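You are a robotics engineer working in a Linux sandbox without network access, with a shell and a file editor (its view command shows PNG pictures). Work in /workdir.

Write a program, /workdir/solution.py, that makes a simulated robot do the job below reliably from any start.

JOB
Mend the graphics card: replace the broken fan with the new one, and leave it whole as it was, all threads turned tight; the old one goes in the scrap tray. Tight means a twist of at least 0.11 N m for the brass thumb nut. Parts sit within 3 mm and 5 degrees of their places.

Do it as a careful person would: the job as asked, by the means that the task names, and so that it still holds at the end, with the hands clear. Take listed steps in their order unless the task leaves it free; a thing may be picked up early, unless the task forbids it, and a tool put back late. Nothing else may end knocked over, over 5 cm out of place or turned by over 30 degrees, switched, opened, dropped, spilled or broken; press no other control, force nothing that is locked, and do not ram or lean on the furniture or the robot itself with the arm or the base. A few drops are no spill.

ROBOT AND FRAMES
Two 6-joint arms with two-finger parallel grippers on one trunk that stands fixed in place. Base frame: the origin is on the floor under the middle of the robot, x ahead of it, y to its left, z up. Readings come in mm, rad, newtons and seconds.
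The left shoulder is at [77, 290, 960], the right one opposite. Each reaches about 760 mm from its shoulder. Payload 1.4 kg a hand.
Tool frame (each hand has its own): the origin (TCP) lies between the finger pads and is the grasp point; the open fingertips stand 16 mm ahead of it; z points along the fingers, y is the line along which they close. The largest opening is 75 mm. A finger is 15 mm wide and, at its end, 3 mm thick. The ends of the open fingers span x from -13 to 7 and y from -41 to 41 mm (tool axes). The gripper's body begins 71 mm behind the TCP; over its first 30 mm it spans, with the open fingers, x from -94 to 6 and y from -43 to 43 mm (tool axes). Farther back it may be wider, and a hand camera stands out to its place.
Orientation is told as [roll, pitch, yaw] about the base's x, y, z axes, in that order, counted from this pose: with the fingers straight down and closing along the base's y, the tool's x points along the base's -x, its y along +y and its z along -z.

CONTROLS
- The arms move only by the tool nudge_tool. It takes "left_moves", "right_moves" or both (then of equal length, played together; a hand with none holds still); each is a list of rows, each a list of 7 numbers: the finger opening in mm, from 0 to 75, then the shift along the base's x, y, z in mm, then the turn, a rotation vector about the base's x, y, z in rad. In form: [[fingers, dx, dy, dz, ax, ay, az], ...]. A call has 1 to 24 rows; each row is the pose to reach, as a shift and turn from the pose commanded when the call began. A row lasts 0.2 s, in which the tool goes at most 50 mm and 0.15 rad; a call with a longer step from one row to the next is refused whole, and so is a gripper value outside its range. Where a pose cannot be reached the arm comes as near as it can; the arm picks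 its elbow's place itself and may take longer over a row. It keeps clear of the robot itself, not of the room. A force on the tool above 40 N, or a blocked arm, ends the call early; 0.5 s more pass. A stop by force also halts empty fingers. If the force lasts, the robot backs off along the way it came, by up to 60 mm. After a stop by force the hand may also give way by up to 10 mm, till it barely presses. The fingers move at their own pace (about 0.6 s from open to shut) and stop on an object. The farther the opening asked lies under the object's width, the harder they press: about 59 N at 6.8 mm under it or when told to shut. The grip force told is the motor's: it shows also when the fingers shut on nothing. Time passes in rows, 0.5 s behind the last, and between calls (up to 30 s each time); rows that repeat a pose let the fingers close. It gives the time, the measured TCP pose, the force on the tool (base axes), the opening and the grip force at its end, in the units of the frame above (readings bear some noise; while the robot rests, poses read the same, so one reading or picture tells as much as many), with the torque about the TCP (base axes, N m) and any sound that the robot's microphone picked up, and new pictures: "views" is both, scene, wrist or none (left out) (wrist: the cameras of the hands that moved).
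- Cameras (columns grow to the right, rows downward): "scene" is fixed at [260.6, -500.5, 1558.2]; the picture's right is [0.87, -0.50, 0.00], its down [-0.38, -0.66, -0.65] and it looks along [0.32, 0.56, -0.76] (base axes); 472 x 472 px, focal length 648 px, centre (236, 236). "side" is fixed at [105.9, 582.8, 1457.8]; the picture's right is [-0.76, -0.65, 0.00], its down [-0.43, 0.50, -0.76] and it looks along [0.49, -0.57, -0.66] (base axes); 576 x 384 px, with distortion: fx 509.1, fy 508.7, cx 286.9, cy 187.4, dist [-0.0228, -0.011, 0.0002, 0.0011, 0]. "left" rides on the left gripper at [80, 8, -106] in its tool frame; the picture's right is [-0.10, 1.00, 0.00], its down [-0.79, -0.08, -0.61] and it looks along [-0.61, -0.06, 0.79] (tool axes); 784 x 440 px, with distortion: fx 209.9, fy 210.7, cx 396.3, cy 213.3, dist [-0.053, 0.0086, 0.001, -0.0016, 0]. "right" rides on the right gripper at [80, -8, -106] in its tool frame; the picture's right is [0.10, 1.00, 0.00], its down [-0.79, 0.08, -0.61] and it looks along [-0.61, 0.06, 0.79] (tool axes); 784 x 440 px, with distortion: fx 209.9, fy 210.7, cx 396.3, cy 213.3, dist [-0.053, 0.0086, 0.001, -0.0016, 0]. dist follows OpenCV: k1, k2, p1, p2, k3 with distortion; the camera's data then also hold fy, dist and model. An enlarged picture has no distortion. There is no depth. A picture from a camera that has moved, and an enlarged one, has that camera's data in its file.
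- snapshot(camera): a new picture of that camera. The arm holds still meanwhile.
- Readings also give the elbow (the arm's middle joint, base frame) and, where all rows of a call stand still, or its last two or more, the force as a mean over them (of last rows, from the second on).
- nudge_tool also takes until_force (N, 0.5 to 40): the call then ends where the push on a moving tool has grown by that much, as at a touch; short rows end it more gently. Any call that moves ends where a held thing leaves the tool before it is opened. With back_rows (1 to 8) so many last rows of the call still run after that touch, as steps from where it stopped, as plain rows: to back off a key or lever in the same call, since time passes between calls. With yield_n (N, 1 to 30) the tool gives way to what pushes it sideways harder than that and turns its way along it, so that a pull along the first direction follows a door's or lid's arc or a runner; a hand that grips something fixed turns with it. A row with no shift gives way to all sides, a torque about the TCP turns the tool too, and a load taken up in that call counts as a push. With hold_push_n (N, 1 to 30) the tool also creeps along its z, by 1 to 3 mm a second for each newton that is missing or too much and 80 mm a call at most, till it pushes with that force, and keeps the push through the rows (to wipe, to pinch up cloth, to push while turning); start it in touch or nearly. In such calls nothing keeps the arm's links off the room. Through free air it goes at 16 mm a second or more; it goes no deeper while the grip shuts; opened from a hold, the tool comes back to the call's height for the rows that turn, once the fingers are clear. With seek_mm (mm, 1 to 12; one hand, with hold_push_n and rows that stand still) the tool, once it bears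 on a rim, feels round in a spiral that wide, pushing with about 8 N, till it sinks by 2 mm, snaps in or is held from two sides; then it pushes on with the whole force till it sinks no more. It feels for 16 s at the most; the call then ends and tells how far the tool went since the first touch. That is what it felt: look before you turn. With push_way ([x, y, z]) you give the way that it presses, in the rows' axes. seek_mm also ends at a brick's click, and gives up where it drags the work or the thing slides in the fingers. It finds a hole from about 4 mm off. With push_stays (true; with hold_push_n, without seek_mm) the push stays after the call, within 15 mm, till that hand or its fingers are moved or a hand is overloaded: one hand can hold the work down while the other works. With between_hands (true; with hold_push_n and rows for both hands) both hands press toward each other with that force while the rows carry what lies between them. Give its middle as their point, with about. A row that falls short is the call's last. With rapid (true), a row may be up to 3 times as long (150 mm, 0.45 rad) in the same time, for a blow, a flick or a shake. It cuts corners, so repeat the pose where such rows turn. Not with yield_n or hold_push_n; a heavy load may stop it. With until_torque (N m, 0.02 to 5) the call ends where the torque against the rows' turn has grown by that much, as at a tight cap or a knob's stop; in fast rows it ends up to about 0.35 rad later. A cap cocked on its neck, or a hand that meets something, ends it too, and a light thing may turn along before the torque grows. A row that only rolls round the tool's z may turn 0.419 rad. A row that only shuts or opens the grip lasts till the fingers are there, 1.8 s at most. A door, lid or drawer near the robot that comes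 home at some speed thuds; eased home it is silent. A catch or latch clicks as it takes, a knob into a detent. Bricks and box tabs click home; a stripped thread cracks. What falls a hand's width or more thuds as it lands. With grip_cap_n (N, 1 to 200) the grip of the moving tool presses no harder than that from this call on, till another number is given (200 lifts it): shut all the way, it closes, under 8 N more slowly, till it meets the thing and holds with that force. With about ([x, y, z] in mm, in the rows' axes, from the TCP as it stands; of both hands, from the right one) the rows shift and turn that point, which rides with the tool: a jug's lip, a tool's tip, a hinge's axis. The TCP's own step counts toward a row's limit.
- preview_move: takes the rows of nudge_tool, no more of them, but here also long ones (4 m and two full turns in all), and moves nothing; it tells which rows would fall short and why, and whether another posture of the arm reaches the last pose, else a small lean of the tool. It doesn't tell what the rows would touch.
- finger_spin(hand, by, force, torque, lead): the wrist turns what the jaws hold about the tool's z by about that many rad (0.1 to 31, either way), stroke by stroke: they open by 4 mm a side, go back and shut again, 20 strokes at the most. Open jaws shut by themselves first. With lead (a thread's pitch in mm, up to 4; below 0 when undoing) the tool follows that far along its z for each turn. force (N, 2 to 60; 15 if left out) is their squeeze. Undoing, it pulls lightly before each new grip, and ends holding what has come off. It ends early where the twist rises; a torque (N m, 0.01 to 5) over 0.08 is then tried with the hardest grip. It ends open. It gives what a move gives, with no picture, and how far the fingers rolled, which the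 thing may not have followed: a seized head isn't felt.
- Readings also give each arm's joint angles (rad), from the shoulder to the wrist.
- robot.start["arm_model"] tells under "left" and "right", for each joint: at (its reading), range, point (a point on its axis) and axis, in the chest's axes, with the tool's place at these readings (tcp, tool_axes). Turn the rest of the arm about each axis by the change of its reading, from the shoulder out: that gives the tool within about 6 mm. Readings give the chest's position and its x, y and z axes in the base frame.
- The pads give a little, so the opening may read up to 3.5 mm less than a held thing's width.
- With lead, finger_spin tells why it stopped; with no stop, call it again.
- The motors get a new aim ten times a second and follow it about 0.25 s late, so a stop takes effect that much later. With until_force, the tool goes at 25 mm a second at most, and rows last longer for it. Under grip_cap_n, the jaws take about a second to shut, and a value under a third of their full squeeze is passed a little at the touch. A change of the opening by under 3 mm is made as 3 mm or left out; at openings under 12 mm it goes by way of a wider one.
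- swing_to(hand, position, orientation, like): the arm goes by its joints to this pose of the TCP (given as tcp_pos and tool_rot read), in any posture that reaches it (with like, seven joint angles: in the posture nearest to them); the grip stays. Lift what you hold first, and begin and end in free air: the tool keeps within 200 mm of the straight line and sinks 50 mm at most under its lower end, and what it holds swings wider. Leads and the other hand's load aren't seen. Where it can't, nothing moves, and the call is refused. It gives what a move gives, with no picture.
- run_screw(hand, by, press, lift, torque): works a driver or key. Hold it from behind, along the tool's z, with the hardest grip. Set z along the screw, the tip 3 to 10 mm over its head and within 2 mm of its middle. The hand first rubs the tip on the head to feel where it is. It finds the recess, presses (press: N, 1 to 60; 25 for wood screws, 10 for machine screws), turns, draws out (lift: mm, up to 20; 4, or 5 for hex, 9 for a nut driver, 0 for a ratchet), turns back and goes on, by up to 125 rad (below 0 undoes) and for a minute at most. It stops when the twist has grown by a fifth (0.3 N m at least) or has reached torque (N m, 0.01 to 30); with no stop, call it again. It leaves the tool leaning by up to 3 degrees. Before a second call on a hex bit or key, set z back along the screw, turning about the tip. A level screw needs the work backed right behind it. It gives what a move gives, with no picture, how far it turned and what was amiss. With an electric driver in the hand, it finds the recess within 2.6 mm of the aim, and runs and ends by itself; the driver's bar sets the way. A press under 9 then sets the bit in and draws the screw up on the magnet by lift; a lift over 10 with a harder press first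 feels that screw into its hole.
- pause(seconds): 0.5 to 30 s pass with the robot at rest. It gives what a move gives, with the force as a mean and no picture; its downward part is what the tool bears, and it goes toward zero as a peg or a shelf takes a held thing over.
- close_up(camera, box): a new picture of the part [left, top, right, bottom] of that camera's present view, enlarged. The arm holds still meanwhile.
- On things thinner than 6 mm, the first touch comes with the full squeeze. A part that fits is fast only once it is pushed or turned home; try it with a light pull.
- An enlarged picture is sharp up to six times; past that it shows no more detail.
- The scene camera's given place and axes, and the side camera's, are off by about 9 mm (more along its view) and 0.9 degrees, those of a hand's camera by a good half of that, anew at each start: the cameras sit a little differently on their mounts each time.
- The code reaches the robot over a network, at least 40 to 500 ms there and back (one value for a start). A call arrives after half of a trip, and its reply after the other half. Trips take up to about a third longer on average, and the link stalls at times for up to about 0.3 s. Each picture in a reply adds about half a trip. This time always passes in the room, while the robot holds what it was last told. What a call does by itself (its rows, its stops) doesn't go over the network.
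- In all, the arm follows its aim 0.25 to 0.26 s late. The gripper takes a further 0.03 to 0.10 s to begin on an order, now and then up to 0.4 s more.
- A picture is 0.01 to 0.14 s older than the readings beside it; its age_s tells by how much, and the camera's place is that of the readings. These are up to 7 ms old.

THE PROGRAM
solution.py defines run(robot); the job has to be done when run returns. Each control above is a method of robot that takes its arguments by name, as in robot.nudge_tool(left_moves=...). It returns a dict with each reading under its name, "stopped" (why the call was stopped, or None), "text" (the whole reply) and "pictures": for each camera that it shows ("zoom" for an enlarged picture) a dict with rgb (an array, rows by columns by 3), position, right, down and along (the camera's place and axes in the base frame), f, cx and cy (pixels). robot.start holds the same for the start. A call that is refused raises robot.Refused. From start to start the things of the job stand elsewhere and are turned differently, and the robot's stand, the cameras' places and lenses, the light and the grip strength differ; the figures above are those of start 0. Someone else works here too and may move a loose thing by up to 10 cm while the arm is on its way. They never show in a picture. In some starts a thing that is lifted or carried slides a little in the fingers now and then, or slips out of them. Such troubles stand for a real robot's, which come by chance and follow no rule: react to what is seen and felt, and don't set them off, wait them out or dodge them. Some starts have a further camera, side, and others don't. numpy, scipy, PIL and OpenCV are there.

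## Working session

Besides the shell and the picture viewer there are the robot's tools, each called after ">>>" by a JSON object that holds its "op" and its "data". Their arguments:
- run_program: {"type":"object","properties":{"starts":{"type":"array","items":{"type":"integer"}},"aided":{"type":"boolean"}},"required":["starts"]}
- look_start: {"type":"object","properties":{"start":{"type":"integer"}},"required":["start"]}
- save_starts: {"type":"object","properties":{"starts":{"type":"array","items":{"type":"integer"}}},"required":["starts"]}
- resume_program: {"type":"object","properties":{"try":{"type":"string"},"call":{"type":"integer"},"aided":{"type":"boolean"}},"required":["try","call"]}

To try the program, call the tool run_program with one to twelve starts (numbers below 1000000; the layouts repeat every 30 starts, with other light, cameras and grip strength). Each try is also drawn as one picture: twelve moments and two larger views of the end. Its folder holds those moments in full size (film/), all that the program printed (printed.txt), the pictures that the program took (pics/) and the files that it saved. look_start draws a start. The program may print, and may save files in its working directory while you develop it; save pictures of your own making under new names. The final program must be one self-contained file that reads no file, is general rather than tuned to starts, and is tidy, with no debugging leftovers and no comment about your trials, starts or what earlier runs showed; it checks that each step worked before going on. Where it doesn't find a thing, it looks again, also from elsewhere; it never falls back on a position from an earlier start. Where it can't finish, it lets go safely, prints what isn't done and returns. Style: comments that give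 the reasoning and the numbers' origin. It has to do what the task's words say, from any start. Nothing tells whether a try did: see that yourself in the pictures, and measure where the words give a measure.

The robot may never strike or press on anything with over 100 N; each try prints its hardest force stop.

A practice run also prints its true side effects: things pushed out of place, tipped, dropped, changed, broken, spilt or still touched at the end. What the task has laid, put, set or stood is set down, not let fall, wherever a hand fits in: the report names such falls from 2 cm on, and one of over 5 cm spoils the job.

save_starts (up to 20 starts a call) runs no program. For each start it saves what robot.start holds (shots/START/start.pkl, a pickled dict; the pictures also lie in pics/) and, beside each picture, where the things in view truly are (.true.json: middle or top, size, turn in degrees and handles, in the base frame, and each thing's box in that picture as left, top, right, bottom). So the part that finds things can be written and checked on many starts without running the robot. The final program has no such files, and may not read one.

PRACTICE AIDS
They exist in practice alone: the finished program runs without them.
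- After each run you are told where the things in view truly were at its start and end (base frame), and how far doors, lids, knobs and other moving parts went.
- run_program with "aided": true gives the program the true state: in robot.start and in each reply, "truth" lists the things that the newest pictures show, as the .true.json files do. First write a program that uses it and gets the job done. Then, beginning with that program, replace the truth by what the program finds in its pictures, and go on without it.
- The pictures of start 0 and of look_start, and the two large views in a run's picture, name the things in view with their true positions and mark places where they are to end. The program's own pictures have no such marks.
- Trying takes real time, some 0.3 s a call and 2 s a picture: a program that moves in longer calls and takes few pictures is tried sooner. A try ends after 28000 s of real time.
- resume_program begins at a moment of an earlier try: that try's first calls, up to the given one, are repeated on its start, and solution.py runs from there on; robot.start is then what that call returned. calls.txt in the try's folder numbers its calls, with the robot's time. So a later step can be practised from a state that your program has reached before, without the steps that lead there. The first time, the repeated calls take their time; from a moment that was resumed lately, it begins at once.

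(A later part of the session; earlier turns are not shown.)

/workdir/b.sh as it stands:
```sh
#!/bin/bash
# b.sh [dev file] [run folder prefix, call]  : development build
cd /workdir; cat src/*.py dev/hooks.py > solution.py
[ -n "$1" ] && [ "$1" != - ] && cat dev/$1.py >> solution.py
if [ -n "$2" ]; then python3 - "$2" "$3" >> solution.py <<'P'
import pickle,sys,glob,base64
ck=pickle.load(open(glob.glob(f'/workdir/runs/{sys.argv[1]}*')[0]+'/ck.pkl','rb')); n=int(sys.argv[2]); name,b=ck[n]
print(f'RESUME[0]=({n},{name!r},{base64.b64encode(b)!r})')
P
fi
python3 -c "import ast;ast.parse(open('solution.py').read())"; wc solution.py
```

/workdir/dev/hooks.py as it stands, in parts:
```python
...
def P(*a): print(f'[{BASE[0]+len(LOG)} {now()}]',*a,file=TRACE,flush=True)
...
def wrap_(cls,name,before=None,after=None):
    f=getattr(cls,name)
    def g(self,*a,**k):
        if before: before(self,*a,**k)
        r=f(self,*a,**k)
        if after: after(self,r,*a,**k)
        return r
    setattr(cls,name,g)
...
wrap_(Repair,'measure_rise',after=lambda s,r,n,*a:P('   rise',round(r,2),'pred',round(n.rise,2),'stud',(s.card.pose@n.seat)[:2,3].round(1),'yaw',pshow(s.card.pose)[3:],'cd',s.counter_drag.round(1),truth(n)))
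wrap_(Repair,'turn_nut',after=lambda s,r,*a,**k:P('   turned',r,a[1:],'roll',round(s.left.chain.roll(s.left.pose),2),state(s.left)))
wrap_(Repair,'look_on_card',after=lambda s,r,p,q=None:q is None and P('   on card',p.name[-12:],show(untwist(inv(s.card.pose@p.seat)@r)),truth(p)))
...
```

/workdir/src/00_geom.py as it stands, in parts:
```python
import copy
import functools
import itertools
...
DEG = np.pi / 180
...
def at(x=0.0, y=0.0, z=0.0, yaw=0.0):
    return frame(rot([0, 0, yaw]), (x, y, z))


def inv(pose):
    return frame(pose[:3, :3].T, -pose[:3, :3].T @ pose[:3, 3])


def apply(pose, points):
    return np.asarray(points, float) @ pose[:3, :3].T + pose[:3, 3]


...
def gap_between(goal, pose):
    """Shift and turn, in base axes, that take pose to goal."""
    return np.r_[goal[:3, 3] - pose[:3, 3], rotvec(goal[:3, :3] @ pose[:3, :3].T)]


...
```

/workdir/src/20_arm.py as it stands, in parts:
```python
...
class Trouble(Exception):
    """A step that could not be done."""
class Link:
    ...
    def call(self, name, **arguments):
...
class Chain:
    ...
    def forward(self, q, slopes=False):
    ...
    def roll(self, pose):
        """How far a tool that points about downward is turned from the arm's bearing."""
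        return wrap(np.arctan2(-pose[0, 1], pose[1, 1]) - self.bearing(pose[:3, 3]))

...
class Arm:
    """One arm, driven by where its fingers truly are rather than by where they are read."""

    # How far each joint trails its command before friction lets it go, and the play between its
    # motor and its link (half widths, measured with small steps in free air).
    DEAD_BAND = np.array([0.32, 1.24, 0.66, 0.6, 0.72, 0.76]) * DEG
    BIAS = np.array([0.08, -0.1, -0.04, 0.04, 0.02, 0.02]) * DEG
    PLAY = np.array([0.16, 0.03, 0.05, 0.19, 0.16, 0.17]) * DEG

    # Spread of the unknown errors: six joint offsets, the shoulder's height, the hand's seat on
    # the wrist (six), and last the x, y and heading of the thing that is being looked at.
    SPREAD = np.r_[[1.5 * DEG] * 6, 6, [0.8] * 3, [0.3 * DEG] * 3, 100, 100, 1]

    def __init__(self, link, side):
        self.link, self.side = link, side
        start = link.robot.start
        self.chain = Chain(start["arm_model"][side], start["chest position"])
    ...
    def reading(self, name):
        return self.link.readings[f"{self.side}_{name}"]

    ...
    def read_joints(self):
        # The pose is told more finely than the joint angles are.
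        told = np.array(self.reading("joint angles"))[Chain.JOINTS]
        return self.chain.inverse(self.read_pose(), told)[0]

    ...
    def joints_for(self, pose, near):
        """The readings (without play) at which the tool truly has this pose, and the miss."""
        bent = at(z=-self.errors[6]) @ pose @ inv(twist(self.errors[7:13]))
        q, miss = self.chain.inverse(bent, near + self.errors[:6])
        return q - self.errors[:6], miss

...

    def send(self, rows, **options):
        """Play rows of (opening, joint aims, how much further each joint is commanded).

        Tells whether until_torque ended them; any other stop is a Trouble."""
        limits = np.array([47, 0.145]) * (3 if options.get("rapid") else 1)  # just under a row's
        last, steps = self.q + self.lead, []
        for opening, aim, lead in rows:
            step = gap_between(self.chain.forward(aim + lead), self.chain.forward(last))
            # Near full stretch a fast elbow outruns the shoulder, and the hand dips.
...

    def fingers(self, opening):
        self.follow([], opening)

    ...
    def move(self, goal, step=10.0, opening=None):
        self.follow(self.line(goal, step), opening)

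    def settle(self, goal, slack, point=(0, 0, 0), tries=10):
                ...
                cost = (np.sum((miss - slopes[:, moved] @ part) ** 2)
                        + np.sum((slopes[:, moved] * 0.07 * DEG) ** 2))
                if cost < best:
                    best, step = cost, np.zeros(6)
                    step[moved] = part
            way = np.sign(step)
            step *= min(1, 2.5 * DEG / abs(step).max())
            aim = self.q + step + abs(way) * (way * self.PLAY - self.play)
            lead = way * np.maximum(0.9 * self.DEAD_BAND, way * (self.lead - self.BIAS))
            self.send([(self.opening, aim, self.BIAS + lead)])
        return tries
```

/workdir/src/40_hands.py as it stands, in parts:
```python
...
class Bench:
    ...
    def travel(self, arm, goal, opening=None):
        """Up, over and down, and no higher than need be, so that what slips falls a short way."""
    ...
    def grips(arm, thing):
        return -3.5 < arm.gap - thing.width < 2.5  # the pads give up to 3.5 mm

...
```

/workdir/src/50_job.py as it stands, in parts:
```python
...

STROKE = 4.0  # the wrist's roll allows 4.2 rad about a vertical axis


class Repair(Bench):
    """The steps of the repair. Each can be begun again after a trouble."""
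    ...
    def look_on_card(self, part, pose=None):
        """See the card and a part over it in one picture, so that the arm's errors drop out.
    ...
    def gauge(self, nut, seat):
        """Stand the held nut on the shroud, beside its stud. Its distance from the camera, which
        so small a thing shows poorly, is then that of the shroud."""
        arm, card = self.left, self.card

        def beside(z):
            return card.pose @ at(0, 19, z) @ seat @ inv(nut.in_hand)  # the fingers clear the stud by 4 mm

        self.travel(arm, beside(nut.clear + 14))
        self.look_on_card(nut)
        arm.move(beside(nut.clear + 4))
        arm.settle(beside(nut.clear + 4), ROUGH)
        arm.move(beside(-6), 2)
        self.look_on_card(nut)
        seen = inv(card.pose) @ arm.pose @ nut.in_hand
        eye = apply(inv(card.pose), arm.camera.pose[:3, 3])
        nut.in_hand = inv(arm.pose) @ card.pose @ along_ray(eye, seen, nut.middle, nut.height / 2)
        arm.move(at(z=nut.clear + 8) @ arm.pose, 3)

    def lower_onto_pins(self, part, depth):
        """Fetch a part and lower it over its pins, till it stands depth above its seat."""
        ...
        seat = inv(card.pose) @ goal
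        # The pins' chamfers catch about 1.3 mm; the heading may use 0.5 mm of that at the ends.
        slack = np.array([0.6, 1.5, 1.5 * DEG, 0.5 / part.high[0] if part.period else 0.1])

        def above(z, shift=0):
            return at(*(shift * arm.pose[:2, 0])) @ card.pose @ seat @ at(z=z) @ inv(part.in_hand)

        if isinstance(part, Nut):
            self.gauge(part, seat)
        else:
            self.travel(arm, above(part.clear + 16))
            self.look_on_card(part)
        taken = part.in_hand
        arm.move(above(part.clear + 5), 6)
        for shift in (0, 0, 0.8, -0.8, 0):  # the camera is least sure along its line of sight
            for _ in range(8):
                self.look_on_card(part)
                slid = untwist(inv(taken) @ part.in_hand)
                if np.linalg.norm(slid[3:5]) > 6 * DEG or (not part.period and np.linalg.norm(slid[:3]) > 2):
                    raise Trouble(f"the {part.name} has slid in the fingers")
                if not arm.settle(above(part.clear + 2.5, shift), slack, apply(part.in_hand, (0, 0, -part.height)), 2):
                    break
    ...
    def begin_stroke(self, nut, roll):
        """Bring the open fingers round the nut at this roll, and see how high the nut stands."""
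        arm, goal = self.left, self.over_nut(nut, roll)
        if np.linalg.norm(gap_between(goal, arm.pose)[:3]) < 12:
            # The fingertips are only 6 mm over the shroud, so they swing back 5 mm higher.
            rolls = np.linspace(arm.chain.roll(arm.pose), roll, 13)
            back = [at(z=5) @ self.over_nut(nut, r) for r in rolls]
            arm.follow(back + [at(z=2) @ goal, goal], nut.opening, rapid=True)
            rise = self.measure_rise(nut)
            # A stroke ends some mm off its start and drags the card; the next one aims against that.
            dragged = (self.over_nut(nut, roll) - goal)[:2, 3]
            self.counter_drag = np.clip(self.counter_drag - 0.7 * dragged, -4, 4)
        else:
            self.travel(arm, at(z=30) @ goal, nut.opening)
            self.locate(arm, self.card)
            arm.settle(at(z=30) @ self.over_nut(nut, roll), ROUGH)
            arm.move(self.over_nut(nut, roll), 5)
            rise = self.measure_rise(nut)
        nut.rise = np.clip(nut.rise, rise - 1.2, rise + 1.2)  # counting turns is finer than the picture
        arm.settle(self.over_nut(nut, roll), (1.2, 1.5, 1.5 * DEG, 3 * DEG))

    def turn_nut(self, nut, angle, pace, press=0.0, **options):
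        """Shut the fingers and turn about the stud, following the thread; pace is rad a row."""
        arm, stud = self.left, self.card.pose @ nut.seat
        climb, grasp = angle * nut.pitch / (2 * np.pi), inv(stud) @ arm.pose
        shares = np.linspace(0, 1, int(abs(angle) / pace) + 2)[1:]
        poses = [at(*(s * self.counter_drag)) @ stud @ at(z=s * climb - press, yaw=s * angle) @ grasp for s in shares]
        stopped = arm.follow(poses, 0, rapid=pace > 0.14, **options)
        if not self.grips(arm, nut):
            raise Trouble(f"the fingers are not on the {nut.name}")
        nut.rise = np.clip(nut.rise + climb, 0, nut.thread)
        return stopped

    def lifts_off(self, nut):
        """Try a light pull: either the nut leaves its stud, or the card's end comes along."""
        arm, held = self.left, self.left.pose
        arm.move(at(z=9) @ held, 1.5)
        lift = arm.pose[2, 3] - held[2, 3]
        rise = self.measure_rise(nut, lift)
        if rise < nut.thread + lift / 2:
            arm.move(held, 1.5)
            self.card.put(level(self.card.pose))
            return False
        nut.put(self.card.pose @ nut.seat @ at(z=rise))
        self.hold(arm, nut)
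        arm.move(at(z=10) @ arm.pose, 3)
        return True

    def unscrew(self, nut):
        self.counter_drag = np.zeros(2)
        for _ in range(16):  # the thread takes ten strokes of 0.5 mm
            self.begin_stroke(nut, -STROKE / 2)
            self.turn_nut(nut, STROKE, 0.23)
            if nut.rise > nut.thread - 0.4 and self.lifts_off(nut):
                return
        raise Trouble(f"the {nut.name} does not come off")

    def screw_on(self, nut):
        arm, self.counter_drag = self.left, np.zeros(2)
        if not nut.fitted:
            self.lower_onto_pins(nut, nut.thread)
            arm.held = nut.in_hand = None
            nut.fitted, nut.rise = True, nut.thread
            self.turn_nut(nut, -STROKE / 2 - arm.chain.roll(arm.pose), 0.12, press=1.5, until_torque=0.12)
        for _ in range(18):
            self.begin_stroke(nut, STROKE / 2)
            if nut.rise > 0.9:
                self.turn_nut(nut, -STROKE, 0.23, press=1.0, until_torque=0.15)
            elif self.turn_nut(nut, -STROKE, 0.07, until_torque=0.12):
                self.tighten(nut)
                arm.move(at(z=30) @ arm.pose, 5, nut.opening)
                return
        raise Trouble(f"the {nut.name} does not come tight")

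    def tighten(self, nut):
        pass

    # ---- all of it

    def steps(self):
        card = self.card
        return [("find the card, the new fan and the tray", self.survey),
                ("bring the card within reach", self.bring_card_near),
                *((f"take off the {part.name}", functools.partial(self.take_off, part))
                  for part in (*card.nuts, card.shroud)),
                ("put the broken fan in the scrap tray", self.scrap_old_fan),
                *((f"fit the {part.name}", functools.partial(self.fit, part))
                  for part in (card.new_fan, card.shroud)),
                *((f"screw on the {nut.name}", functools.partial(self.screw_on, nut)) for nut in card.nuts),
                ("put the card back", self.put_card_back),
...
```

```bash
cd /workdir && python3 - <<'E'
p='src/20_arm.py'; s=open(p).read()
s=s.replace('''    DEAD_BAND = np.array([0.32, 1.24, 0.66, 0.6, 0.72, 0.76]) * DEG
    BIAS = np.array([0.08, -0.1, -0.04, 0.04, 0.02, 0.02]) * DEG
    PLAY = np.array([0.16, 0.03, 0.05, 0.19, 0.16, 0.17]) * DEG
''','''    DEAD_BAND = np.array([0.34, 1.2, 0.68, 0.6, 0.7, 0.72]) * DEG
    BIAS = np.array([0.05, -0.1, -0.15, 0, 0.02, 0.02]) * DEG
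    PLAY = np.array([0.15, 0, 0, 0.07, 0.09, 0.06]) * DEG  # gravity keeps the arm's own links to one side
''')
a=s.index("    def send(self"); b=s.index("    def fingers(")
s=s[:a]+'''    def lead_for(self, q, way):
        """How much further the joints are commanded to make them go this way (-1 to 1 each).
        The shoulder takes 0.4 degrees more to lift for each 100 mm that the wrist is farther out."""
        reach = np.linalg.norm(apply(self.chain.forward(q), self.chain.wrist)[:2] - self.chain.foot)
        load = np.array([0, 0.002 * DEG * (reach - 355), 0, 0, 0, 0])
        return way * (self.DEAD_BAND + load) + self.BIAS - load

    def send(self, rows, rapid=False):
        """Play rows of (opening, joint aims, how much further each joint is commanded)."""
        limits = np.array([47, 0.145]) * (3 if rapid else 1)  # just under a row's
        last, steps = self.q + self.lead, []
        for opening, aim, lead in rows:
            step = gap_between(self.chain.forward(aim + lead), self.chain.forward(last))
            # Near full stretch a fast elbow outruns the shoulder, and the hand dips.
            count = int(max(*np.linalg.norm(step.reshape(2, 3), axis=1) / limits, abs(aim + lead - last)[2] / 0.1)) + 1
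            steps += [(opening, aim, command) for command in np.linspace(last, aim + lead, count + 1)[1:]]
            last = aim + lead
        for first in range(0, len(steps), 24):
            openings, aims, commands = zip(*steps[first:first + 24])
            origin, command = self.chain.forward(self.q + self.lead), commands[-1]
            moves = [[float(opening), *gap_between(self.chain.forward(q), origin).tolist()]
                     for opening, q in zip(openings, commands)]
            reply = self.link.call("nudge_tool", **{f"{self.side}_moves": moves}, rapid=rapid)
            stop = reply["stopped"] or next((key for key in reply if "out of reach" in key), None)
            if stop:  # the command is then unknown, and a swing to where the arm stands sets it anew
                aims, command = (), self.read_joints()
                with contextlib.suppress(Trouble):
                    self.link.call("swing_to", hand=self.side, position=self.reading("tcp_pos"),
                                   orientation=self.reading("tool_rot"), like=self.reading("joint angles"))
            before, self.q, self.opening = self.q, self.read_joints(), openings[-1]
            for step in np.diff([before, *aims[:-1], self.q], axis=0):
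                self.play = np.clip(self.play + step, -self.PLAY, self.PLAY)
            self.lead = command - self.q
            if stop:
                raise Trouble(f"the {self.side} arm stopped: {stop}")

    def follow(self, poses, opening=None, rapid=False):
        """Go through these true poses, each joint led by its dead band in the way that it goes.

        With an opening the fingers go there first, while the arm pushes no way."""
        q, rows, way = self.q - self.play, [], np.clip(self.lead / self.DEAD_BAND, -1, 1)
        if opening is None:
            opening = self.opening
        else:
            way, idle = 0, self.lead_for(q, 0)
            rows = [(self.opening, self.q, idle)] * 2 + [(opening, self.q, idle)]
        if opening == 0:
            self.landmark = None  # shut fingers move things
        for pose in poses:
            aim, miss = self.joints_for(pose, q)
            if miss > 5:
                raise Trouble(f"the {self.side} arm cannot reach {pose[:3, 3].round()}")
            way = np.clip(way + (aim - q) / (0.1 * DEG), -1, 1)
            rows.append((opening, aim + way * self.PLAY, self.lead_for(aim, way)))
            q = aim
        rest = rows[-1:] * (2 if len(poses) > 1 else 0)  # lets the joints stop before they are read
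        self.send(rows + rest, rapid)

    def felt_twist(self, count):
        """The mean of so many readings of the torque about the vertical; each has 0.025 N m of noise."""
        torques = [self.reading("wrist_torque")[2]]
        for _ in range(count - 1):
            self.send([(self.opening, self.q, self.lead)])
            torques.append(self.reading("wrist_torque")[2])
        return np.mean(torques)

'''+s[b:]
s=s.replace('''            lead = way * np.maximum(0.9 * self.DEAD_BAND, way * (self.lead - self.BIAS))
            self.send([(self.opening, aim, self.BIAS + lead)])
''','''            lead = self.lead_for(aim, 0.9 * way)
            self.send([(self.opening, aim, np.where(way * (self.lead - lead) > 0, self.lead, lead))])
''')
open(p,'w').write(s)
p='src/00_geom.py'; s=open(p).read(); s=s.replace("import copy\n","import contextlib\nimport copy\n"); open(p,'w').write(s)

p='src/50_job.py'; s=open(p).read()
s=s.replace('''        arm.move(at(z=nut.clear + 8) @ arm.pose, 3)

''','''
''').replace('''            self.gauge(part, seat)
        else:
            self.travel(arm, above(part.clear + 16))
            self.look_on_card(part)
''','''            self.gauge(part, seat)
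        self.travel(arm, above(part.clear + 16))
        self.look_on_card(part)
''').replace("arm.move(above(part.clear + 5), 6)","arm.move(above(part.clear + 6), 6)")
s=s.replace("rise - 1.2, rise + 1.2)  # counting turns is finer than the picture","rise - 2, rise + 2)  # counting turns is finer than the picture")
a=s.index("    def turn_nut("); b=s.index("    def lifts_off(")
s=s[:a]+'''    def turn_nut(self, nut, angle, press=0.0):
        """Turn about the stud with shut fingers, following the thread and aiming press mm lower."""
        arm, stud, start = self.left, self.card.pose @ nut.seat, self.left.pose
        climb = nut.pitch / (2 * np.pi)
        turns = np.linspace(0, angle, int(abs(angle) / 0.23) + 3)[1:]
        poses = [at(*(abs(turn) / STROKE * self.counter_drag)) @ stud @ at(z=turn * climb - press, yaw=turn)
                 @ inv(stud) @ start for turn in turns]
        arm.follow(poses, 0 if arm.opening else None, rapid=True)
        if not self.grips(arm, nut):
            raise Trouble(f"the fingers are not on the {nut.name}")
        nut.rise = np.clip(nut.rise + climb * (arm.chain.roll(arm.pose) - arm.chain.roll(start)), 0, nut.thread)

'''+s[b:]
s=s.replace("self.turn_nut(nut, STROKE, 0.23)","self.turn_nut(nut, STROKE)")
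a=s.index("    def screw_on("); b=s.index("    # ---- all of it")
s=s[:a]+'''    def screw_on(self, nut):
        arm, self.counter_drag = self.left, np.zeros(2)
        if not nut.fitted:
            self.lower_onto_pins(nut, nut.thread)
            arm.held = nut.in_hand = None
            nut.fitted, nut.rise = True, nut.thread
        else:
            self.begin_stroke(nut, STROKE / 2)
        for _ in range(16):
            while (rest := arm.chain.roll(arm.pose) + STROKE / 2) > 0.15:
                # A tight nut takes the card round with it, so the last of the thread goes in short steps.
                free = (nut.rise - 0.05) * 2 * np.pi / nut.pitch
                self.turn_nut(nut, -min(rest, max(free, 0.15)), press=1 if free > 0.15 else 0)
                if arm.felt_twist(1) > ROLL_FRICTION + 0.07 and self.tighten(nut):
                    arm.move(at(z=30) @ arm.pose, 5, nut.opening)
                    return
            self.begin_stroke(nut, STROKE / 2)
        raise Trouble(f"the {nut.name} does not come tight")

    def tighten(self, nut):
        """Twist till the nut bears TIGHT; false if it turns freely after all.

        A step of 0.04 rad winds the soft wrist up by 0.3 N m at most, which spares the thread. The
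        mat holds the card with only 0.15 to 0.3 N m, and with more when the hand presses on it."""
        for press in (0, 4, 4, 8, 8, 8, 12, 12, 12):
            self.turn_nut(nut, -0.04, press)
            twist = self.left.felt_twist(4) - ROLL_FRICTION
            if not 0.06 < twist < TIGHT:
                return twist >= TIGHT
        raise Trouble(f"the {nut.name} bears only {twist:.2f} N m")

'''+s[b:]
s=s.replace('''STROKE = 4.0  # the wrist's roll allows 4.2 rad about a vertical axis
''','''STROKE = 4.0           # the wrist's roll allows 4.2 rad about a vertical axis
ROLL_FRICTION = 0.075  # the twist that is read while the wrist turns freely
TIGHT = 0.18           # 0.11 N m are asked; the rest covers the friction's spread and the noise
''')
open(p,'w').write(s)
p='dev/hooks.py'; s=open(p).read()
s=s.replace("wrap_(Repair,'turn_nut',after=lambda s,r,*a,**k:P('   turned',r,a[1:],'roll',","wrap_(Arm,'felt_twist',after=lambda s,r,n:n>1 and P('   twist',round(r,3)))\nwrap_(Repair,'turn_nut',after=lambda s,r,*a,**k:P('   turned',np.array([*a[1:],*k.values()]),'rise',round(a[0].rise,2),'roll',")
open(p,'w').write(s)
E
grep -n "def gauge" -A18 src/50_job.py | tail -5; ./b.sh -
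```

```text
110-        seen = inv(card.pose) @ arm.pose @ nut.in_hand
111-        eye = apply(inv(card.pose), arm.camera.pose[:3, 3])
112-        nut.in_hand = inv(arm.pose) @ card.pose @ along_ray(eye, seen, nut.middle, nut.height / 2)
113-
114-    def lower_onto_pins(self, part, depth):
 1735 10536 85971 solution.py
```

>>> {"op": "run_program", "data": {"starts": [14,0,3,21,5,7], "aided": true}}

```text
start 14: the program ran to its end; ended at 952 s after 563 calls; force stops 0; side effects: none; picture: runs/020_start14/film.png
truly, at the start (base frame, mm): graphics card middle [384.0, 259.0, 760.0], turned -75.0 degrees; blue fan middle [381.0, 278.0, 764.0], turned -75.0 degrees; new fan middle [506.0, 125.0, 745.0], turned 113.0 degrees; fan shroud middle [389.0, 251.0, 763.0], turned -75.0 degrees; brass thumb nut middle [371.0, 316.0, 780.0], turned -75.0 degrees; brass thumb nut middle [406.0, 187.0, 780.0], turned -75.0 degrees; broken fan middle [396.0, 224.0, 764.0], turned -75.0 degrees; scrap tray top [375.0, -44.0, 744.0], turned 5.0 degrees; scrap tray middle [375.0, -44.0, 753.0], turned 5.0 degrees
truly, at the end (base frame, mm): graphics card middle [383.0, 256.0, 760.0], turned -81.0 degrees; blue fan middle [384.0, 276.0, 764.0], turned -81.0 degrees; new fan middle [392.0, 220.0, 764.0], turned 9.0 degrees; fan shroud middle [387.0, 249.0, 763.0], turned -82.0 degrees; brass thumb nut middle [377.0, 314.0, 780.0], turned -65.0 degrees; brass thumb nut middle [398.0, 182.0, 780.0], turned -79.0 degrees; broken fan middle [380.0, -49.0, 749.0], turned -119.0 degrees; scrap tray top [381.0, -47.0, 744.0], turned 5.0 degrees; scrap tray middle [381.0, -47.0, 753.0], turned 5.0 degrees
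Trying to screw on the thumb nut at the card's end: the thumb nut at the card's end bears only 0.13 N m.
Trying to screw on the thumb nut by the bracket: the left arm cannot reach [387. 312. 781.].
The fan is replaced, both nuts are tight, and the broken fan is in the scrap tray.
calls 563 sim 951.9 real 1305

start 0: the program ran to its end; ended at 1030 s after 559 calls; force stops 0; side effects: none; picture: runs/020_start0/film.png
truly, at the start (base frame, mm): graphics card middle [445.0, 84.0, 760.0], turned -44.0 degrees; blue fan middle [433.0, 99.0, 764.0], turned -44.0 degrees; new fan middle [358.0, -89.0, 745.0], turned -90.0 degrees; fan shroud middle [453.0, 80.0, 763.0], turned -44.0 degrees; brass thumb nut middle [405.0, 126.0, 780.0], turned -44.0 degrees; brass thumb nut middle [502.0, 33.0, 780.0], turned -44.0 degrees; broken fan middle [474.0, 60.0, 764.0], turned -44.0 degrees; scrap tray top [570.0, -150.0, 744.0], turned -90.0 degrees; scrap tray middle [570.0, -150.0, 753.0], turned -90.0 degrees
truly, at the end (base frame, mm): graphics card middle [576.0, -6.0, 760.0], turned 121.0 degrees; blue fan middle [583.0, -24.0, 764.0], turned 122.0 degrees; new fan middle [554.0, 24.0, 764.0], turned 32.0 degrees; fan shroud middle [568.0, 0.0, 763.0], turned 121.0 degrees; brass thumb nut middle [579.0, -99.0, 748.0], turned -171.0 degrees; brass thumb nut middle [534.0, 57.0, 780.0], turned 110.0 degrees; broken fan middle [565.0, -165.0, 749.0], turned 28.0 degrees; scrap tray top [562.0, -167.0, 744.0], turned -92.0 degrees; scrap tray middle [562.0, -167.0, 753.0], turned -92.0 degrees
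Trying to fit the shroud: the shroud is not where it was.
Trying to screw on the thumb nut at the card's end: the thumb nut at the card's end bears only 0.18 N m.
Trying to screw on the thumb nut at the card's end: the thumb nut at the card's end bears only 0.14 N m.
Trying to screw on the thumb nut at the card's end: the card is not where it was.
Trying to screw on the thumb nut at the card's end: the left arm cannot reach [602. -46. 840.].
Trying to screw on the thumb nut at the card's end: the left arm cannot reach [602. -46. 840.].
Trying to screw on the thumb nut at the card's end: the left arm cannot reach [602. -46. 840.].
Not done: screw on the thumb nut at the card's end; screw on the thumb nut by the bracket; put the card back; take the hands clear
calls 559 sim 1030.1 real 1419

start 3: the program ran to its end; ended at 1553 s after 846 calls; force stops 0; side effects: none; picture: runs/020_start3/film.png
truly, at the start (base frame, mm): graphics card middle [416.0, 100.0, 760.0], turned -112.0 degrees; blue fan middle [425.0, 117.0, 764.0], turned -112.0 degrees; new fan middle [490.0, -119.0, 745.0], turned -160.0 degrees; fan shroud middle [415.0, 91.0, 763.0], turned -112.0 degrees; brass thumb nut middle [440.0, 153.0, 780.0], turned -112.0 degrees; brass thumb nut middle [390.0, 29.0, 780.0], turned -112.0 degrees; broken fan middle [405.0, 65.0, 764.0], turned -112.0 degrees; scrap tray top [630.0, -22.0, 744.0], turned -41.0 degrees; scrap tray middle [630.0, -22.0, 753.0], turned -41.0 degrees; leaflet middle [620.0, 385.0, 873.0], turned -60.0 degrees
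truly, at the end (base frame, mm): graphics card middle [419.0, 106.0, 760.0], turned -126.0 degrees; blue fan middle [433.0, 119.0, 764.0], turned -126.0 degrees; new fan middle [400.0, 74.0, 764.0], turned 144.0 degrees; fan shroud middle [417.0, 97.0, 763.0], turned -126.0 degrees; brass thumb nut middle [455.0, 151.0, 780.0], turned 158.0 degrees; brass thumb nut middle [376.0, 43.0, 780.0], turned -165.0 degrees; broken fan middle [632.0, -19.0, 749.0], turned -150.0 degrees; scrap tray top [630.0, -22.0, 744.0], turned -41.0 degrees; leaflet middle [620.0, 385.0, 873.0], turned -60.0 degrees
Trying to screw on the thumb nut at the card's end: the thumb nut at the card's end does not go onto its pins.
Trying to screw on the thumb nut at the card's end: the thumb nut at the card's end bears only 0.06 N m.
Trying to screw on the thumb nut at the card's end: the thumb nut at the card's end bears only 0.12 N m.
Trying to screw on the thumb nut by the bracket: the thumb nut by the bracket does not go onto its pins.
Trying to screw on the thumb nut by the bracket: the thumb nut by the bracket bears only 0.16 N m.
The fan is replaced, both nuts are tight, and the broken fan is in the scrap tray.
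calls 846 sim 1553.0 real 2158

start 21: the program ran to its end; ended at 1279 s after 716 calls; force stops 0; side effects: none; picture: runs/020_start21/film.png
truly, at the start (base frame, mm): graphics card middle [525.0, 111.0, 760.0], turned -69.0 degrees; blue fan middle [521.0, 130.0, 764.0], turned -69.0 degrees; new fan middle [344.0, -178.0, 745.0], turned 177.0 degrees; fan shroud middle [531.0, 103.0, 763.0], turned -69.0 degrees; brass thumb nut middle [508.0, 166.0, 780.0], turned -69.0 degrees; brass thumb nut middle [555.0, 41.0, 780.0], turned -69.0 degrees; broken fan middle [541.0, 77.0, 764.0], turned -69.0 degrees; scrap tray top [515.0, -129.0, 744.0], turned 137.0 degrees; scrap tray middle [515.0, -129.0, 753.0], turned 137.0 degrees
truly, at the end (base frame, mm): graphics card middle [519.0, 113.0, 760.0], turned -69.0 degrees; blue fan middle [515.0, 132.0, 764.0], turned -69.0 degrees; new fan middle [535.0, 80.0, 764.0], turned -159.0 degrees; fan shroud middle [526.0, 106.0, 763.0], turned -69.0 degrees; brass thumb nut middle [501.0, 169.0, 780.0], turned -66.0 degrees; brass thumb nut middle [549.0, 43.0, 780.0], turned 145.0 degrees; broken fan middle [521.0, -131.0, 749.0], turned -147.0 degrees; scrap tray top [519.0, -135.0, 744.0], turned 137.0 degrees; scrap tray middle [519.0, -135.0, 753.0], turned 137.0 degrees
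Trying to fit the new fan: the new fan does not go onto its pins.
Trying to screw on the thumb nut by the bracket: the thumb nut by the bracket bears only 0.13 N m.
Trying to screw on the thumb nut by the bracket: the thumb nut by the bracket bears only 0.12 N m.
The fan is replaced, both nuts are tight, and the broken fan is in the scrap tray.
calls 716 sim 1278.6 real 1796

start 5: the program ran to its end; ended at 462 s after 215 calls; force stops 0; side effects: gpu nut0 is still touched; picture: runs/020_start5/film.png
truly, at the start (base frame, mm): graphics card middle [555.0, 151.0, 760.0], turned -131.0 degrees; blue fan middle [570.0, 163.0, 764.0], turned -131.0 degrees; new fan middle [525.0, -223.0, 745.0], turned 167.0 degrees; fan shroud middle [552.0, 142.0, 763.0], turned -131.0 degrees; brass thumb nut middle [595.0, 193.0, 780.0], turned -131.0 degrees; brass thumb nut middle [508.0, 91.0, 780.0], turned -131.0 degrees; broken fan middle [534.0, 121.0, 764.0], turned -131.0 degrees; scrap tray top [670.0, -150.0, 744.0], turned -90.0 degrees; scrap tray middle [670.0, -150.0, 753.0], turned -90.0 degrees
truly, at the end (base frame, mm): graphics card middle [456.0, 492.0, 760.0], turned -88.0 degrees; blue fan middle [459.0, 511.0, 764.0], turned -88.0 degrees; new fan middle [525.0, -223.0, 745.0], turned 167.0 degrees; fan shroud middle [460.0, 482.0, 763.0], turned -88.0 degrees; brass thumb nut middle [457.0, 550.0, 784.0], turned 87.0 degrees; brass thumb nut middle [471.0, 236.0, 748.0], turned -126.0 degrees; broken fan middle [461.0, 455.0, 764.0], turned -88.0 degrees; scrap tray top [670.0, -150.0, 744.0], turned -90.0 degrees
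Trying to bring the card within reach: the left arm stopped: stopped in row 14 (left hand): the held thing left the tool; the commanded pose is now the measured one.
Trying to take off the thumb nut by the bracket: something is in the way of the thumb nut by the bracket.
Trying to take off the thumb nut by the bracket: something is in the way of the thumb nut by the bracket.
Trying to take off the thumb nut by the bracket: something is in the way of the thumb nut by the bracket.
Trying to take off the thumb nut by the bracket: something is in the way of the thumb nut by the bracket.
Trying to take off the thumb nut by the bracket: something is in the way of the thumb nut by the bracket.
Trying to take off the thumb nut by the bracket: something is in the way of the thumb nut by the bracket.
Trying to let go: something is in the way of the thumb nut by the bracket.
Trying to let go: something is in the way of the thumb nut by the bracket.
Trying to let go: something is in the way of the thumb nut by the bracket.
Trying to let go: something is in the way of the thumb nut by the bracket.
Trying to let go: something is in the way of the thumb nut by the bracket.
Trying to let go: something is in the way of the thumb nut by the bracket.
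Not done: take off the thumb nut by the bracket; take off the shroud; put the broken fan in the scrap tray; fit the new fan; fit the shroud; screw on the thumb nut at the card's end; screw on the thumb nut by the bracket; put the card back; take the hands clear
calls 215 sim 462.1 real 717

start 7: the program ran to its end; ended at 500 s after 193 calls; force stops 0; side effects: none; picture: runs/020_start7/film.png
truly, at the start (base frame, mm): graphics card middle [496.0, 115.0, 760.0], turned -70.0 degrees; blue fan middle [492.0, 134.0, 764.0], turned -70.0 degrees; new fan middle [327.0, 146.0, 745.0], turned 122.0 degrees; fan shroud middle [502.0, 108.0, 763.0], turned -70.0 degrees; brass thumb nut middle [478.0, 171.0, 780.0], turned -70.0 degrees; brass thumb nut middle [525.0, 45.0, 780.0], turned -70.0 degrees; broken fan middle [511.0, 82.0, 764.0], turned -70.0 degrees; scrap tray top [374.0, -131.0, 744.0], turned 13.0 degrees; scrap tray middle [374.0, -131.0, 753.0], turned 13.0 degrees; leaflet middle [731.0, 196.0, 873.0], turned -84.0 degrees
truly, at the end (base frame, mm): graphics card middle [448.0, 155.0, 760.0], turned -89.0 degrees; blue fan middle [451.0, 175.0, 764.0], turned -89.0 degrees; new fan middle [327.0, 146.0, 745.0], turned 122.0 degrees; fan shroud middle [452.0, 147.0, 763.0], turned -89.0 degrees; brass thumb nut middle [450.0, 189.0, 778.0], turned -20.0 degrees; brass thumb nut middle [417.0, 10.0, 748.0], turned -123.0 degrees; broken fan middle [452.0, 119.0, 764.0], turned -89.0 degrees; scrap tray top [374.0, -131.0, 744.0], turned 13.0 degrees; scrap tray middle [374.0, -131.0, 753.0], turned 13.0 degrees
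Trying to take off the thumb nut by the bracket: the thumb nut by the bracket is not seen clearly on the card.
Trying to take off the thumb nut by the bracket: the thumb nut by the bracket is not seen clearly on the card.
Trying to take off the thumb nut by the bracket: the thumb nut by the bracket is not seen clearly on the card.
Trying to take off the thumb nut by the bracket: the thumb nut by the bracket is not seen clearly on the card.
Trying to take off the thumb nut by the bracket: the thumb nut by the bracket is not seen clearly on the card.
Trying to take off the thumb nut by the bracket: the thumb nut by the bracket is not seen clearly on the card.
Not done: take off the thumb nut by the bracket; take off the shroud; put the broken fan in the scrap tray; fit the new fan; fit the shroud; screw on the thumb nut at the card's end; screw on the thumb nut by the bracket; put the card back; take the hands clear
calls 193 sim 499.3 real 626
```

```bash
cd /workdir; cat > f.sh <<'E'
#!/bin/bash
grep -v "fit \|travelled\|settle" runs/$1/trace.txt | cut -c1-${2:-165}
E
chmod +x f.sh; for r in 14 3; do ./f.sh 020_start$r 150 | grep -m1 -B24 "bears only" | sed 's/gap 14.. //'; ./f.sh 020_start$r 150 | grep -m1 -A12 "bears only" | tail -12| sed 's/gap 14.. //'; echo; done
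```

```text
[342 641.1]    turned [-0.15  0.  ] rise 0.0 roll 1.71 F [-4.9, 0.0, 0.4] T [0.15, 0.12, 0.12] lead [-0.4  1.3 -1.1  0.9 -0.3 -1.4]
[343 642.5]    turned [-0.15  0.  ] rise 0.0 roll 1.57 F [-5.0, -0.8, 0.5] T [0.15, 0.14, 0.12] lead [-0.4  1.4 -1.3  1.1 -0.5 -1.7]
[344 643.8]    turned [-0.15  0.  ] rise 0.0 roll 1.43 F [-5.4, 1.1, 0.8] T [0.13, 0.06, 0.18] lead [ 0.1  0.9 -0.6  0.5 -0.3 -1.2]
[345 645.2]    turned [-0.04  0.  ] rise 0.0 roll 1.4 F [-2.4, 1.4, 1.5] T [0.03, -0.13, 0.15] lead [ 0.2  0.9 -0.5  0.1 -0.2 -1.3]
[348 647.5]    twist 0.12
[349 648.8]    turned [-0.15  0.  ] rise 0.0 roll 1.26 F [-5.4, 1.6, -0.5] T [0.05, -0.08, 0.2] lead [ 0.5  1.2 -1.   0.7  0.1 -1.5]
[350 650.2]    turned [-0.04  0.  ] rise 0.0 roll 1.24 F [-6.5, 2.0, 1.1] T [-0.01, -0.04, 0.21] lead [ 0.4  1.3 -1.1  0.7  0.2 -1.9]
[353 652.5]    twist 0.17
[354 653.8]    turned [-0.04  4.  ] rise 0.0 roll 1.2 F [-6.6, 1.5, 3.0] T [0.0, -0.24, 0.29] lead [ 0.6  1.5 -0.7 -0.3  0.7 -1.5]
[357 656.1]    twist 0.192
[358 657.5]    turned [-0.04  4.  ] rise 0.0 roll 1.17 F [-4.4, 2.4, 3.7] T [-0.01, 0.07, 0.23] lead [ 0.5  1.6 -0.7 -0.5  0.8 -1.6]
[361 659.7]    twist 0.182
[362 661.1]    turned [-0.04  8.  ] rise 0.0 roll 1.14 F [-5.0, 2.2, 5.6] T [0.08, 0.14, 0.19] lead [ 0.6  2.3 -0.9 -0.8  0.8 -1.5]
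[365 663.4]    twist 0.168
[366 664.7]    turned [-0.04  8.  ] rise 0.0 roll 1.1 F [-5.3, 2.7, 6.0] T [0.06, 0.07, 0.16] lead [ 0.6  2.3 -0.7 -0.9  0.8 -1.3]
[369 667.0]    twist 0.162
[370 668.3]    turned [-0.04  8.  ] rise 0.0 roll 1.06 F [-4.8, 2.4, 6.6] T [-0.01, 0.04, 0.19] lead [ 0.5  2.3 -0.8 -0.9  0.7 -1.4]
[373 670.6]    twist 0.158
[374 672.0]    turned [-0.04 12.  ] rise 0.0 roll 1.03 F [-5.2, 3.7, 8.8] T [-0.01, -0.02, 0.23] lead [ 0.5  2.6 -0.2 -2.   0.6 -1.4]
[377 674.2]    twist 0.165
[378 675.6]    turned [-0.04 12.  ] rise 0.0 roll 1.0 F [-6.1, 3.2, 8.3] T [0.01, -0.03, 0.27] lead [ 0.5  2.6 -0.2 -2.   0.6 -1.6]
[381 677.9]    twist 0.185
[382 679.2]    turned [-0.04 12.  ] rise 0.0 roll 0.97 F [-5.3, 3.0, 8.3] T [0.0, -0.06, 0.29] lead [ 0.6  2.6 -0.2 -2.   0.6 -1.7]
[385 681.5]    twist 0.208
[385 681.5] TROUBLE the thumb nut at the card's end bears only 0.13 N m
[388 689.2]    saw card [395.8 242.5 772.  -80.2   0.2] learnt truth@388 [386, 247, 763, -80, 0]
[390 691.6]    rise -0.92 pred 0.0 stud [407.4 176.1] yaw [-80.2   0.8] cd [0. 0.] truth@390 [433, 344, 748, -34, 0] [398, 181, 780, -70, 0]
[392 694.9]    turned [-0.15  0.  ] rise 0.0 roll 1.88 F [-5.6, -0.8, 2.1] T [0.07, 0.08, 0.36] lead [-0.3  1.3 -1.1  0.7  0.1 -2.6]
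[393 696.3]    turned [-0.04  0.  ] rise 0.0 roll 1.86 F [-5.9, -0.6, 1.5] T [0.03, -0.1, 0.31] lead [-0.3  1.1 -0.8  0.5  0.2 -2.1]
[396 698.6]    twist 0.242
[397 699.9]    turned [-0.04  4.  ] rise 0.0 roll 1.83 F [-6.8, 1.3, 4.6] T [0.04, -0.16, 0.27] lead [-0.2  1.4 -0.4 -1.1  0.6 -1.7]
[400 702.2]    twist 0.238
[401 703.5]    turned [-0.04  4.  ] rise 0.0 roll 1.81 F [-6.3, 1.0, 4.9] T [0.03, -0.11, 0.35] lead [-0.2  1.7 -0.8 -0.6  0.8 -2.2]
[404 705.8]    twist 0.275
[405 709.0] CHECKPOINT screw on the thumb nut by the bracket
[405 709.0]   pick left thumb nut by the bracket lean 0 roll 0.15 stretch 0.8 strain 22
[407 713.8]    saw thumb nut by the bracket [ 443.6  340.9  756.  -162.2    0.1]  truth@407 [433, 344, 748, -34, 0] [397, 180, 780, -78, 0]

[481 974.0]    rise -1.45 pred 0.0 stud [386.2  26.2] yaw [-113.9    0.3] cd [3.1 0.6] truth@481 [472, 220, 748, -106, 0] [383, 28, 780, -107, 0]
[484 979.2]    turned [-0.15  0.  ] rise 0.0 roll 1.85 F [-6.2, 3.4, 1.8] T [-0.16, -0.08, 0.12] lead [-0.3  1.2 -1.1  0.7  0.4 -0.9]
[485 980.9]    turned [-0.15  0.  ] rise 0.0 roll 1.7 F [-5.1, 2.0, 1.1] T [-0.04, -0.03, 0.17] lead [-0.3  0.9 -0.4  0.3  0.7 -1. ]
[486 982.5]    turned [-0.04  0.  ] rise 0.0 roll 1.66 F [-8.6, 2.7, 0.7] T [-0.02, -0.16, 0.13] lead [-0.3  1.  -0.7  0.4  0.8 -0.7]
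[489 985.7]    twist 0.108
[490 987.4]    turned [-0.15  0.  ] rise 0.0 roll 1.52 F [-7.4, 4.3, -0.1] T [0.01, -0.17, 0.22] lead [ 0.2  1.  -0.6  0.3  0.9 -1.6]
[491 989.1]    turned [-0.04  0.  ] rise 0.0 roll 1.49 F [-5.0, 2.8, 0.9] T [-0.06, -0.03, 0.2] lead [ 0.3  0.9 -0.3 -0.   0.9 -1.5]
[494 992.3]    twist 0.175
[495 994.0]    turned [-0.04  4.  ] rise 0.0 roll 1.46 F [-7.1, 5.1, 2.1] T [-0.05, -0.15, 0.22] lead [ 0.4  1.6 -0.7 -0.2  1.  -1.6]
[498 997.2]    twist 0.19
[499 998.9]    turned [-0.04  4.  ] rise 0.0 roll 1.42 F [-6.4, 4.5, 2.1] T [-0.05, -0.11, 0.27] lead [ 0.4  1.6 -0.7 -0.3  0.8 -1.7]
[502 1002.1]    twist 0.208
[503 1003.7]    turned [-0.04  8.  ] rise 0.0 roll 1.38 F [-7.0, 5.5, 4.2] T [-0.06, -0.19, 0.27] lead [ 0.5  2.1 -0.7 -0.7  0.9 -1.6]
[506 1006.9]    twist 0.19
[507 1008.6]    turned [-0.04  8.  ] rise 0.0 roll 1.34 F [-7.0, 5.9, 3.9] T [-0.09, -0.19, 0.29] lead [ 0.4  2.1 -0.8 -0.7  0.9 -1.4]
[510 1011.9]    twist 0.212
[511 1013.5]    turned [-0.04  8.  ] rise 0.0 roll 1.3 F [-7.5, 4.9, 3.9] T [-0.01, -0.12, 0.2] lead [ 0.4  2.2 -0.9 -0.5  0.9 -1.5]
[514 1016.8]    twist 0.175
[515 1018.5]    turned [-0.04 12.  ] rise 0.0 roll 1.27 F [-7.7, 4.7, 5.3] T [-0.02, -0.16, 0.23] lead [ 0.5  2.5 -0.4 -1.5  1.  -1.5]
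[518 1021.7]    twist 0.192
[519 1023.3]    turned [-0.04 12.  ] rise 0.0 roll 1.22 F [-6.8, 5.9, 5.4] T [-0.04, -0.09, 0.2] lead [ 0.5  2.5 -0.5 -1.3  0.9 -1.1]
[522 1026.6]    twist 0.155
[523 1028.3]    turned [-0.04 12.  ] rise 0.0 roll 1.17 F [-7.9, 4.3, 5.6] T [-0.03, -0.09, 0.17] lead [ 0.5  2.4 -0.2 -1.6  1.  -0.9]
[526 1031.5]    twist 0.138
[526 1031.5] TROUBLE the thumb nut at the card's end bears only 0.06 N m
[529 1039.5]    saw card [ 413.4   88.   772.1 -115.     0. ] learnt truth@529 [410, 91, 763, -115, 0]
[531 1042.8]    rise -1.39 pred 0.0 stud [384.6  27.5] yaw [-114.8    0.3] cd [0. 0.] truth@531 [472, 220, 748, -106, 0] [382, 29, 780, -144, 0]
[535 1049.3]    turned [-0.15  0.  ] rise 0.0 roll 1.88 F [-6.6, 3.3, 0.7] T [-0.05, -0.11, 0.35] lead [-0.1  1.2 -0.9 -0.1 -0.  -2.1]
[536 1051.0]    turned [-0.04  0.  ] rise 0.0 roll 1.85 F [-7.4, 3.7, 1.3] T [-0.14, -0.09, 0.31] lead [-0.2  1.2 -1.1  0.5  0.2 -1.9]
[539 1054.3]    twist 0.23
[540 1055.9]    turned [-0.04  4.  ] rise 0.0 roll 1.82 F [-7.8, 2.8, 1.8] T [0.05, -0.16, 0.3] lead [-0.3  1.5 -0.5 -0.7  0.4 -1.8]
[543 1059.1]    twist 0.242
[544 1060.8]    turned [-0.04  4.  ] rise 0.0 roll 1.79 F [-6.7, 3.2, 3.3] T [0.03, -0.11, 0.34] lead [-0.3  1.7 -0.8 -0.3  0.7 -2. ]
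[547 1064.1]    twist 0.235
[548 1065.8]    turned [-0.04  8.  ] rise 0.0 roll 1.76 F [-7.9, 4.3, 4.7] T [0.05, -0.12, 0.33] lead [-0.3  2.2 -0.8 -0.8  0.8 -1.8]
[551 1069.1]    twist 0.225
[552 1070.8]    turned [-0.04  8.  ] rise 0.0 roll 1.72 F [-7.0, 5.3, 5.2] T [-0.01, -0.17, 0.26] lead [-0.3  2.1 -0.5 -1.1  0.9 -1.8]
```

```bash
cd /workdir && cat >> dev/o2.py <<'E'
def twists(run,a,b,base=0):
    L=load(run); out=[]; last=None
    for i in range(a-1-base,b-base):
        n,k,o=L[i]
        if n!='nudge_tool' or 'left_moves' not in k or o['left_finger_gap']>20: continue
        T=[t for t in o.get('truth') or [] if 'centre' in t]; p=np.array(o['left_tcp_pos'])
        nuts=sorted([t for t in T if 'nut' in t['name']],key=lambda t:np.linalg.norm(t['centre']-p)); card=[t for t in T if t['name']=='graphics card']
        if len(k['left_moves'])>1:
            out.append(f"\n{i+1+base} hand {np.degrees(o['left_tool_rot'][2]):.1f} nut {nuts[0]['yaw']:.0f} card {card[0]['yaw']:.0f} gap {o['left_finger_gap']} Tz {o['left_wrist_torque'][2]}" if nuts and card else '')
        else: out.append(f"({np.degrees(o['left_tool_rot'][2]):.1f} {o['left_wrist_torque'][2]})")
    print(*out)
E
python3 -c "
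exec(open('dev/o2.py').read())
twists('020_start3',484,600); twists('020_start14',335,404)"
```

```text
484 hand 65.9 nut -115 card -114 gap 14.6 Tz 0.12 
485 hand 57.4 nut -123 card -114 gap 14.6 Tz 0.17 
486 hand 55.1 nut -126 card -114 gap 14.6 Tz 0.13 (54.9 0.1) (54.7 0.13) (54.7 0.07) 
490 hand 46.9 nut -134 card -114 gap 14.6 Tz 0.22 
491 hand 45.2 nut -135 card -114 gap 14.6 Tz 0.2 (44.8 0.2) (44.6 0.15) (44.5 0.15) 
495 hand 43.2 nut -137 card -114 gap 14.6 Tz 0.22 (42.8 0.23) (42.5 0.17) (42.3 0.14) 
499 hand 41.0 nut -139 card -114 gap 14.6 Tz 0.27 (40.6 0.21) (40.3 0.17) (40.2 0.18) 
503 hand 38.9 nut -140 card -114 gap 14.6 Tz 0.27 (38.5 0.2) (38.3 0.15) (38.2 0.14) 
507 hand 36.6 nut -141 card -114 gap 14.6 Tz 0.29 (36.3 0.17) (36.1 0.19) (35.9 0.2) 
511 hand 34.4 nut -142 card -114 gap 14.6 Tz 0.2 (34.1 0.19) (33.9 0.16) (33.7 0.15) 
515 hand 32.3 nut -142 card -114 gap 14.6 Tz 0.23 (31.9 0.21) (31.6 0.17) (31.5 0.16) 
519 hand 29.6 nut -143 card -114 gap 14.6 Tz 0.2 (29.4 0.16) (29.2 0.15) (29.1 0.11) 
523 hand 27.1 nut -144 card -114 gap 14.4 Tz 0.17 (26.8 0.16) (26.7 0.11) (26.6 0.11) 
535 hand 67.5 nut -149 card -118 gap 14.6 Tz 0.35 
536 hand 66.3 nut -149 card -118 gap 14.6 Tz 0.31 (65.9 0.22) (65.7 0.2) (65.6 0.19) 
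540 hand 64.4 nut -151 card -118 gap 14.6 Tz 0.3 (64.0 0.27) (63.8 0.2) (63.6 0.2) 
544 hand 62.6 nut -152 card -118 gap 14.6 Tz 0.34 (62.2 0.24) (62.0 0.21) (61.9 0.15) 
548 hand 60.7 nut -153 card -118 gap 14.6 Tz 0.33 (60.4 0.21) (60.2 0.18) (60.1 0.18) 
552 hand 58.9 nut -154 card -118 gap 14.6 Tz 0.26 (58.6 0.24) (58.4 0.16) (58.3 0.15) 
556 hand 56.9 nut -154 card -118 gap 14.6 Tz 0.29 (56.6 0.25) (56.4 0.2) (56.3 0.17) 
560 hand 54.9 nut -155 card -118 gap 14.6 Tz 0.28 (54.7 0.23) (54.5 0.22) (54.4 0.16) 
564 hand 52.6 nut -156 card -118 gap 14.6 Tz 0.27 (52.3 0.21) (52.1 0.18) (52.0 0.16) 
568 hand 50.2 nut -156 card -118 gap 14.6 Tz 0.26 (50.0 0.2) (49.8 0.18) (49.7 0.14) 
580 hand 67.4 nut -157 card -119 gap 14.4 Tz 0.3 
581 hand 66.1 nut -158 card -119 gap 14.4 Tz 0.34 (65.8 0.23) (65.6 0.24) (65.5 0.22) 
595 hand 26.3 nut -106 card -119 gap 14.4 Tz 0.04 
596 hand 26.2 nut -106 card -119 gap 14.4 Tz -0.03 
597 hand -29.5 nut -162 card -119 gap 14.4 Tz 0.05 
599 hand -29.5 nut -162 card -119 gap 14.4 Tz 0.02 
600 hand -29.5 nut -162 card -119 gap 14.4 Tz 0.01

335 hand -121.6 nut -14 card -79 gap 14.3 Tz 0.1 
336 hand -129.5 nut -23 card -79 gap 14.3 Tz 0.09 
341 hand 87.8 nut -30 card -79 gap 14.6 Tz 0.11 
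342 hand 79.7 nut -38 card -79 gap 14.6 Tz 0.12 
343 hand 71.9 nut -46 card -79 gap 14.6 Tz 0.12 
344 hand 63.8 nut -54 card -79 gap 14.6 Tz 0.18 
345 hand 61.8 nut -55 card -79 gap 14.6 Tz 0.15 (61.6 0.13) (61.5 0.09) (61.4 0.11) 
349 hand 53.7 nut -63 card -79 gap 14.6 Tz 0.2 
350 hand 52.4 nut -64 card -79 gap 14.6 Tz 0.21 (52.1 0.18) (52.0 0.14) (51.9 0.15) 
354 hand 50.5 nut -65 card -79 gap 14.6 Tz 0.29 (50.3 0.15) (50.1 0.18) (50.0 0.15) 
358 hand 48.6 nut -66 card -79 gap 14.3 Tz 0.23 (48.3 0.18) (48.2 0.14) (48.0 0.18) 
362 hand 46.6 nut -66 card -79 gap 14.3 Tz 0.19 (46.4 0.18) (46.2 0.16) (46.1 0.14) 
366 hand 44.5 nut -67 card -79 gap 14.3 Tz 0.16 (44.2 0.17) (44.1 0.15) (44.0 0.17) 
370 hand 42.4 nut -67 card -79 gap 14.3 Tz 0.19 (42.2 0.16) (42.1 0.13) (42.0 0.15) 
374 hand 40.4 nut -68 card -79 gap 14.3 Tz 0.23 (40.2 0.18) (40.1 0.16) (40.0 0.09) 
378 hand 38.6 nut -68 card -79 gap 14.3 Tz 0.27 (38.4 0.17) (38.2 0.16) (38.1 0.14) 
382 hand 36.9 nut -69 card -79 gap 14.3 Tz 0.29 (36.7 0.19) (36.5 0.19) (36.4 0.16) 
392 hand 89.0 nut -75 card -80 gap 14.3 Tz 0.36 
393 hand 88.0 nut -75 card -80 gap 14.3 Tz 0.31 (87.8 0.22) (87.6 0.23) (87.5 0.21) 
397 hand 86.3 nut -76 card -80 gap 14.3 Tz 0.27 (86.1 0.25) (85.9 0.2) (85.8 0.23) 
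401 hand 85.0 nut -77 card -80 gap 14.3 Tz 0.35 (84.7 0.26) (84.5 0.25) (84.3 0.24)
```

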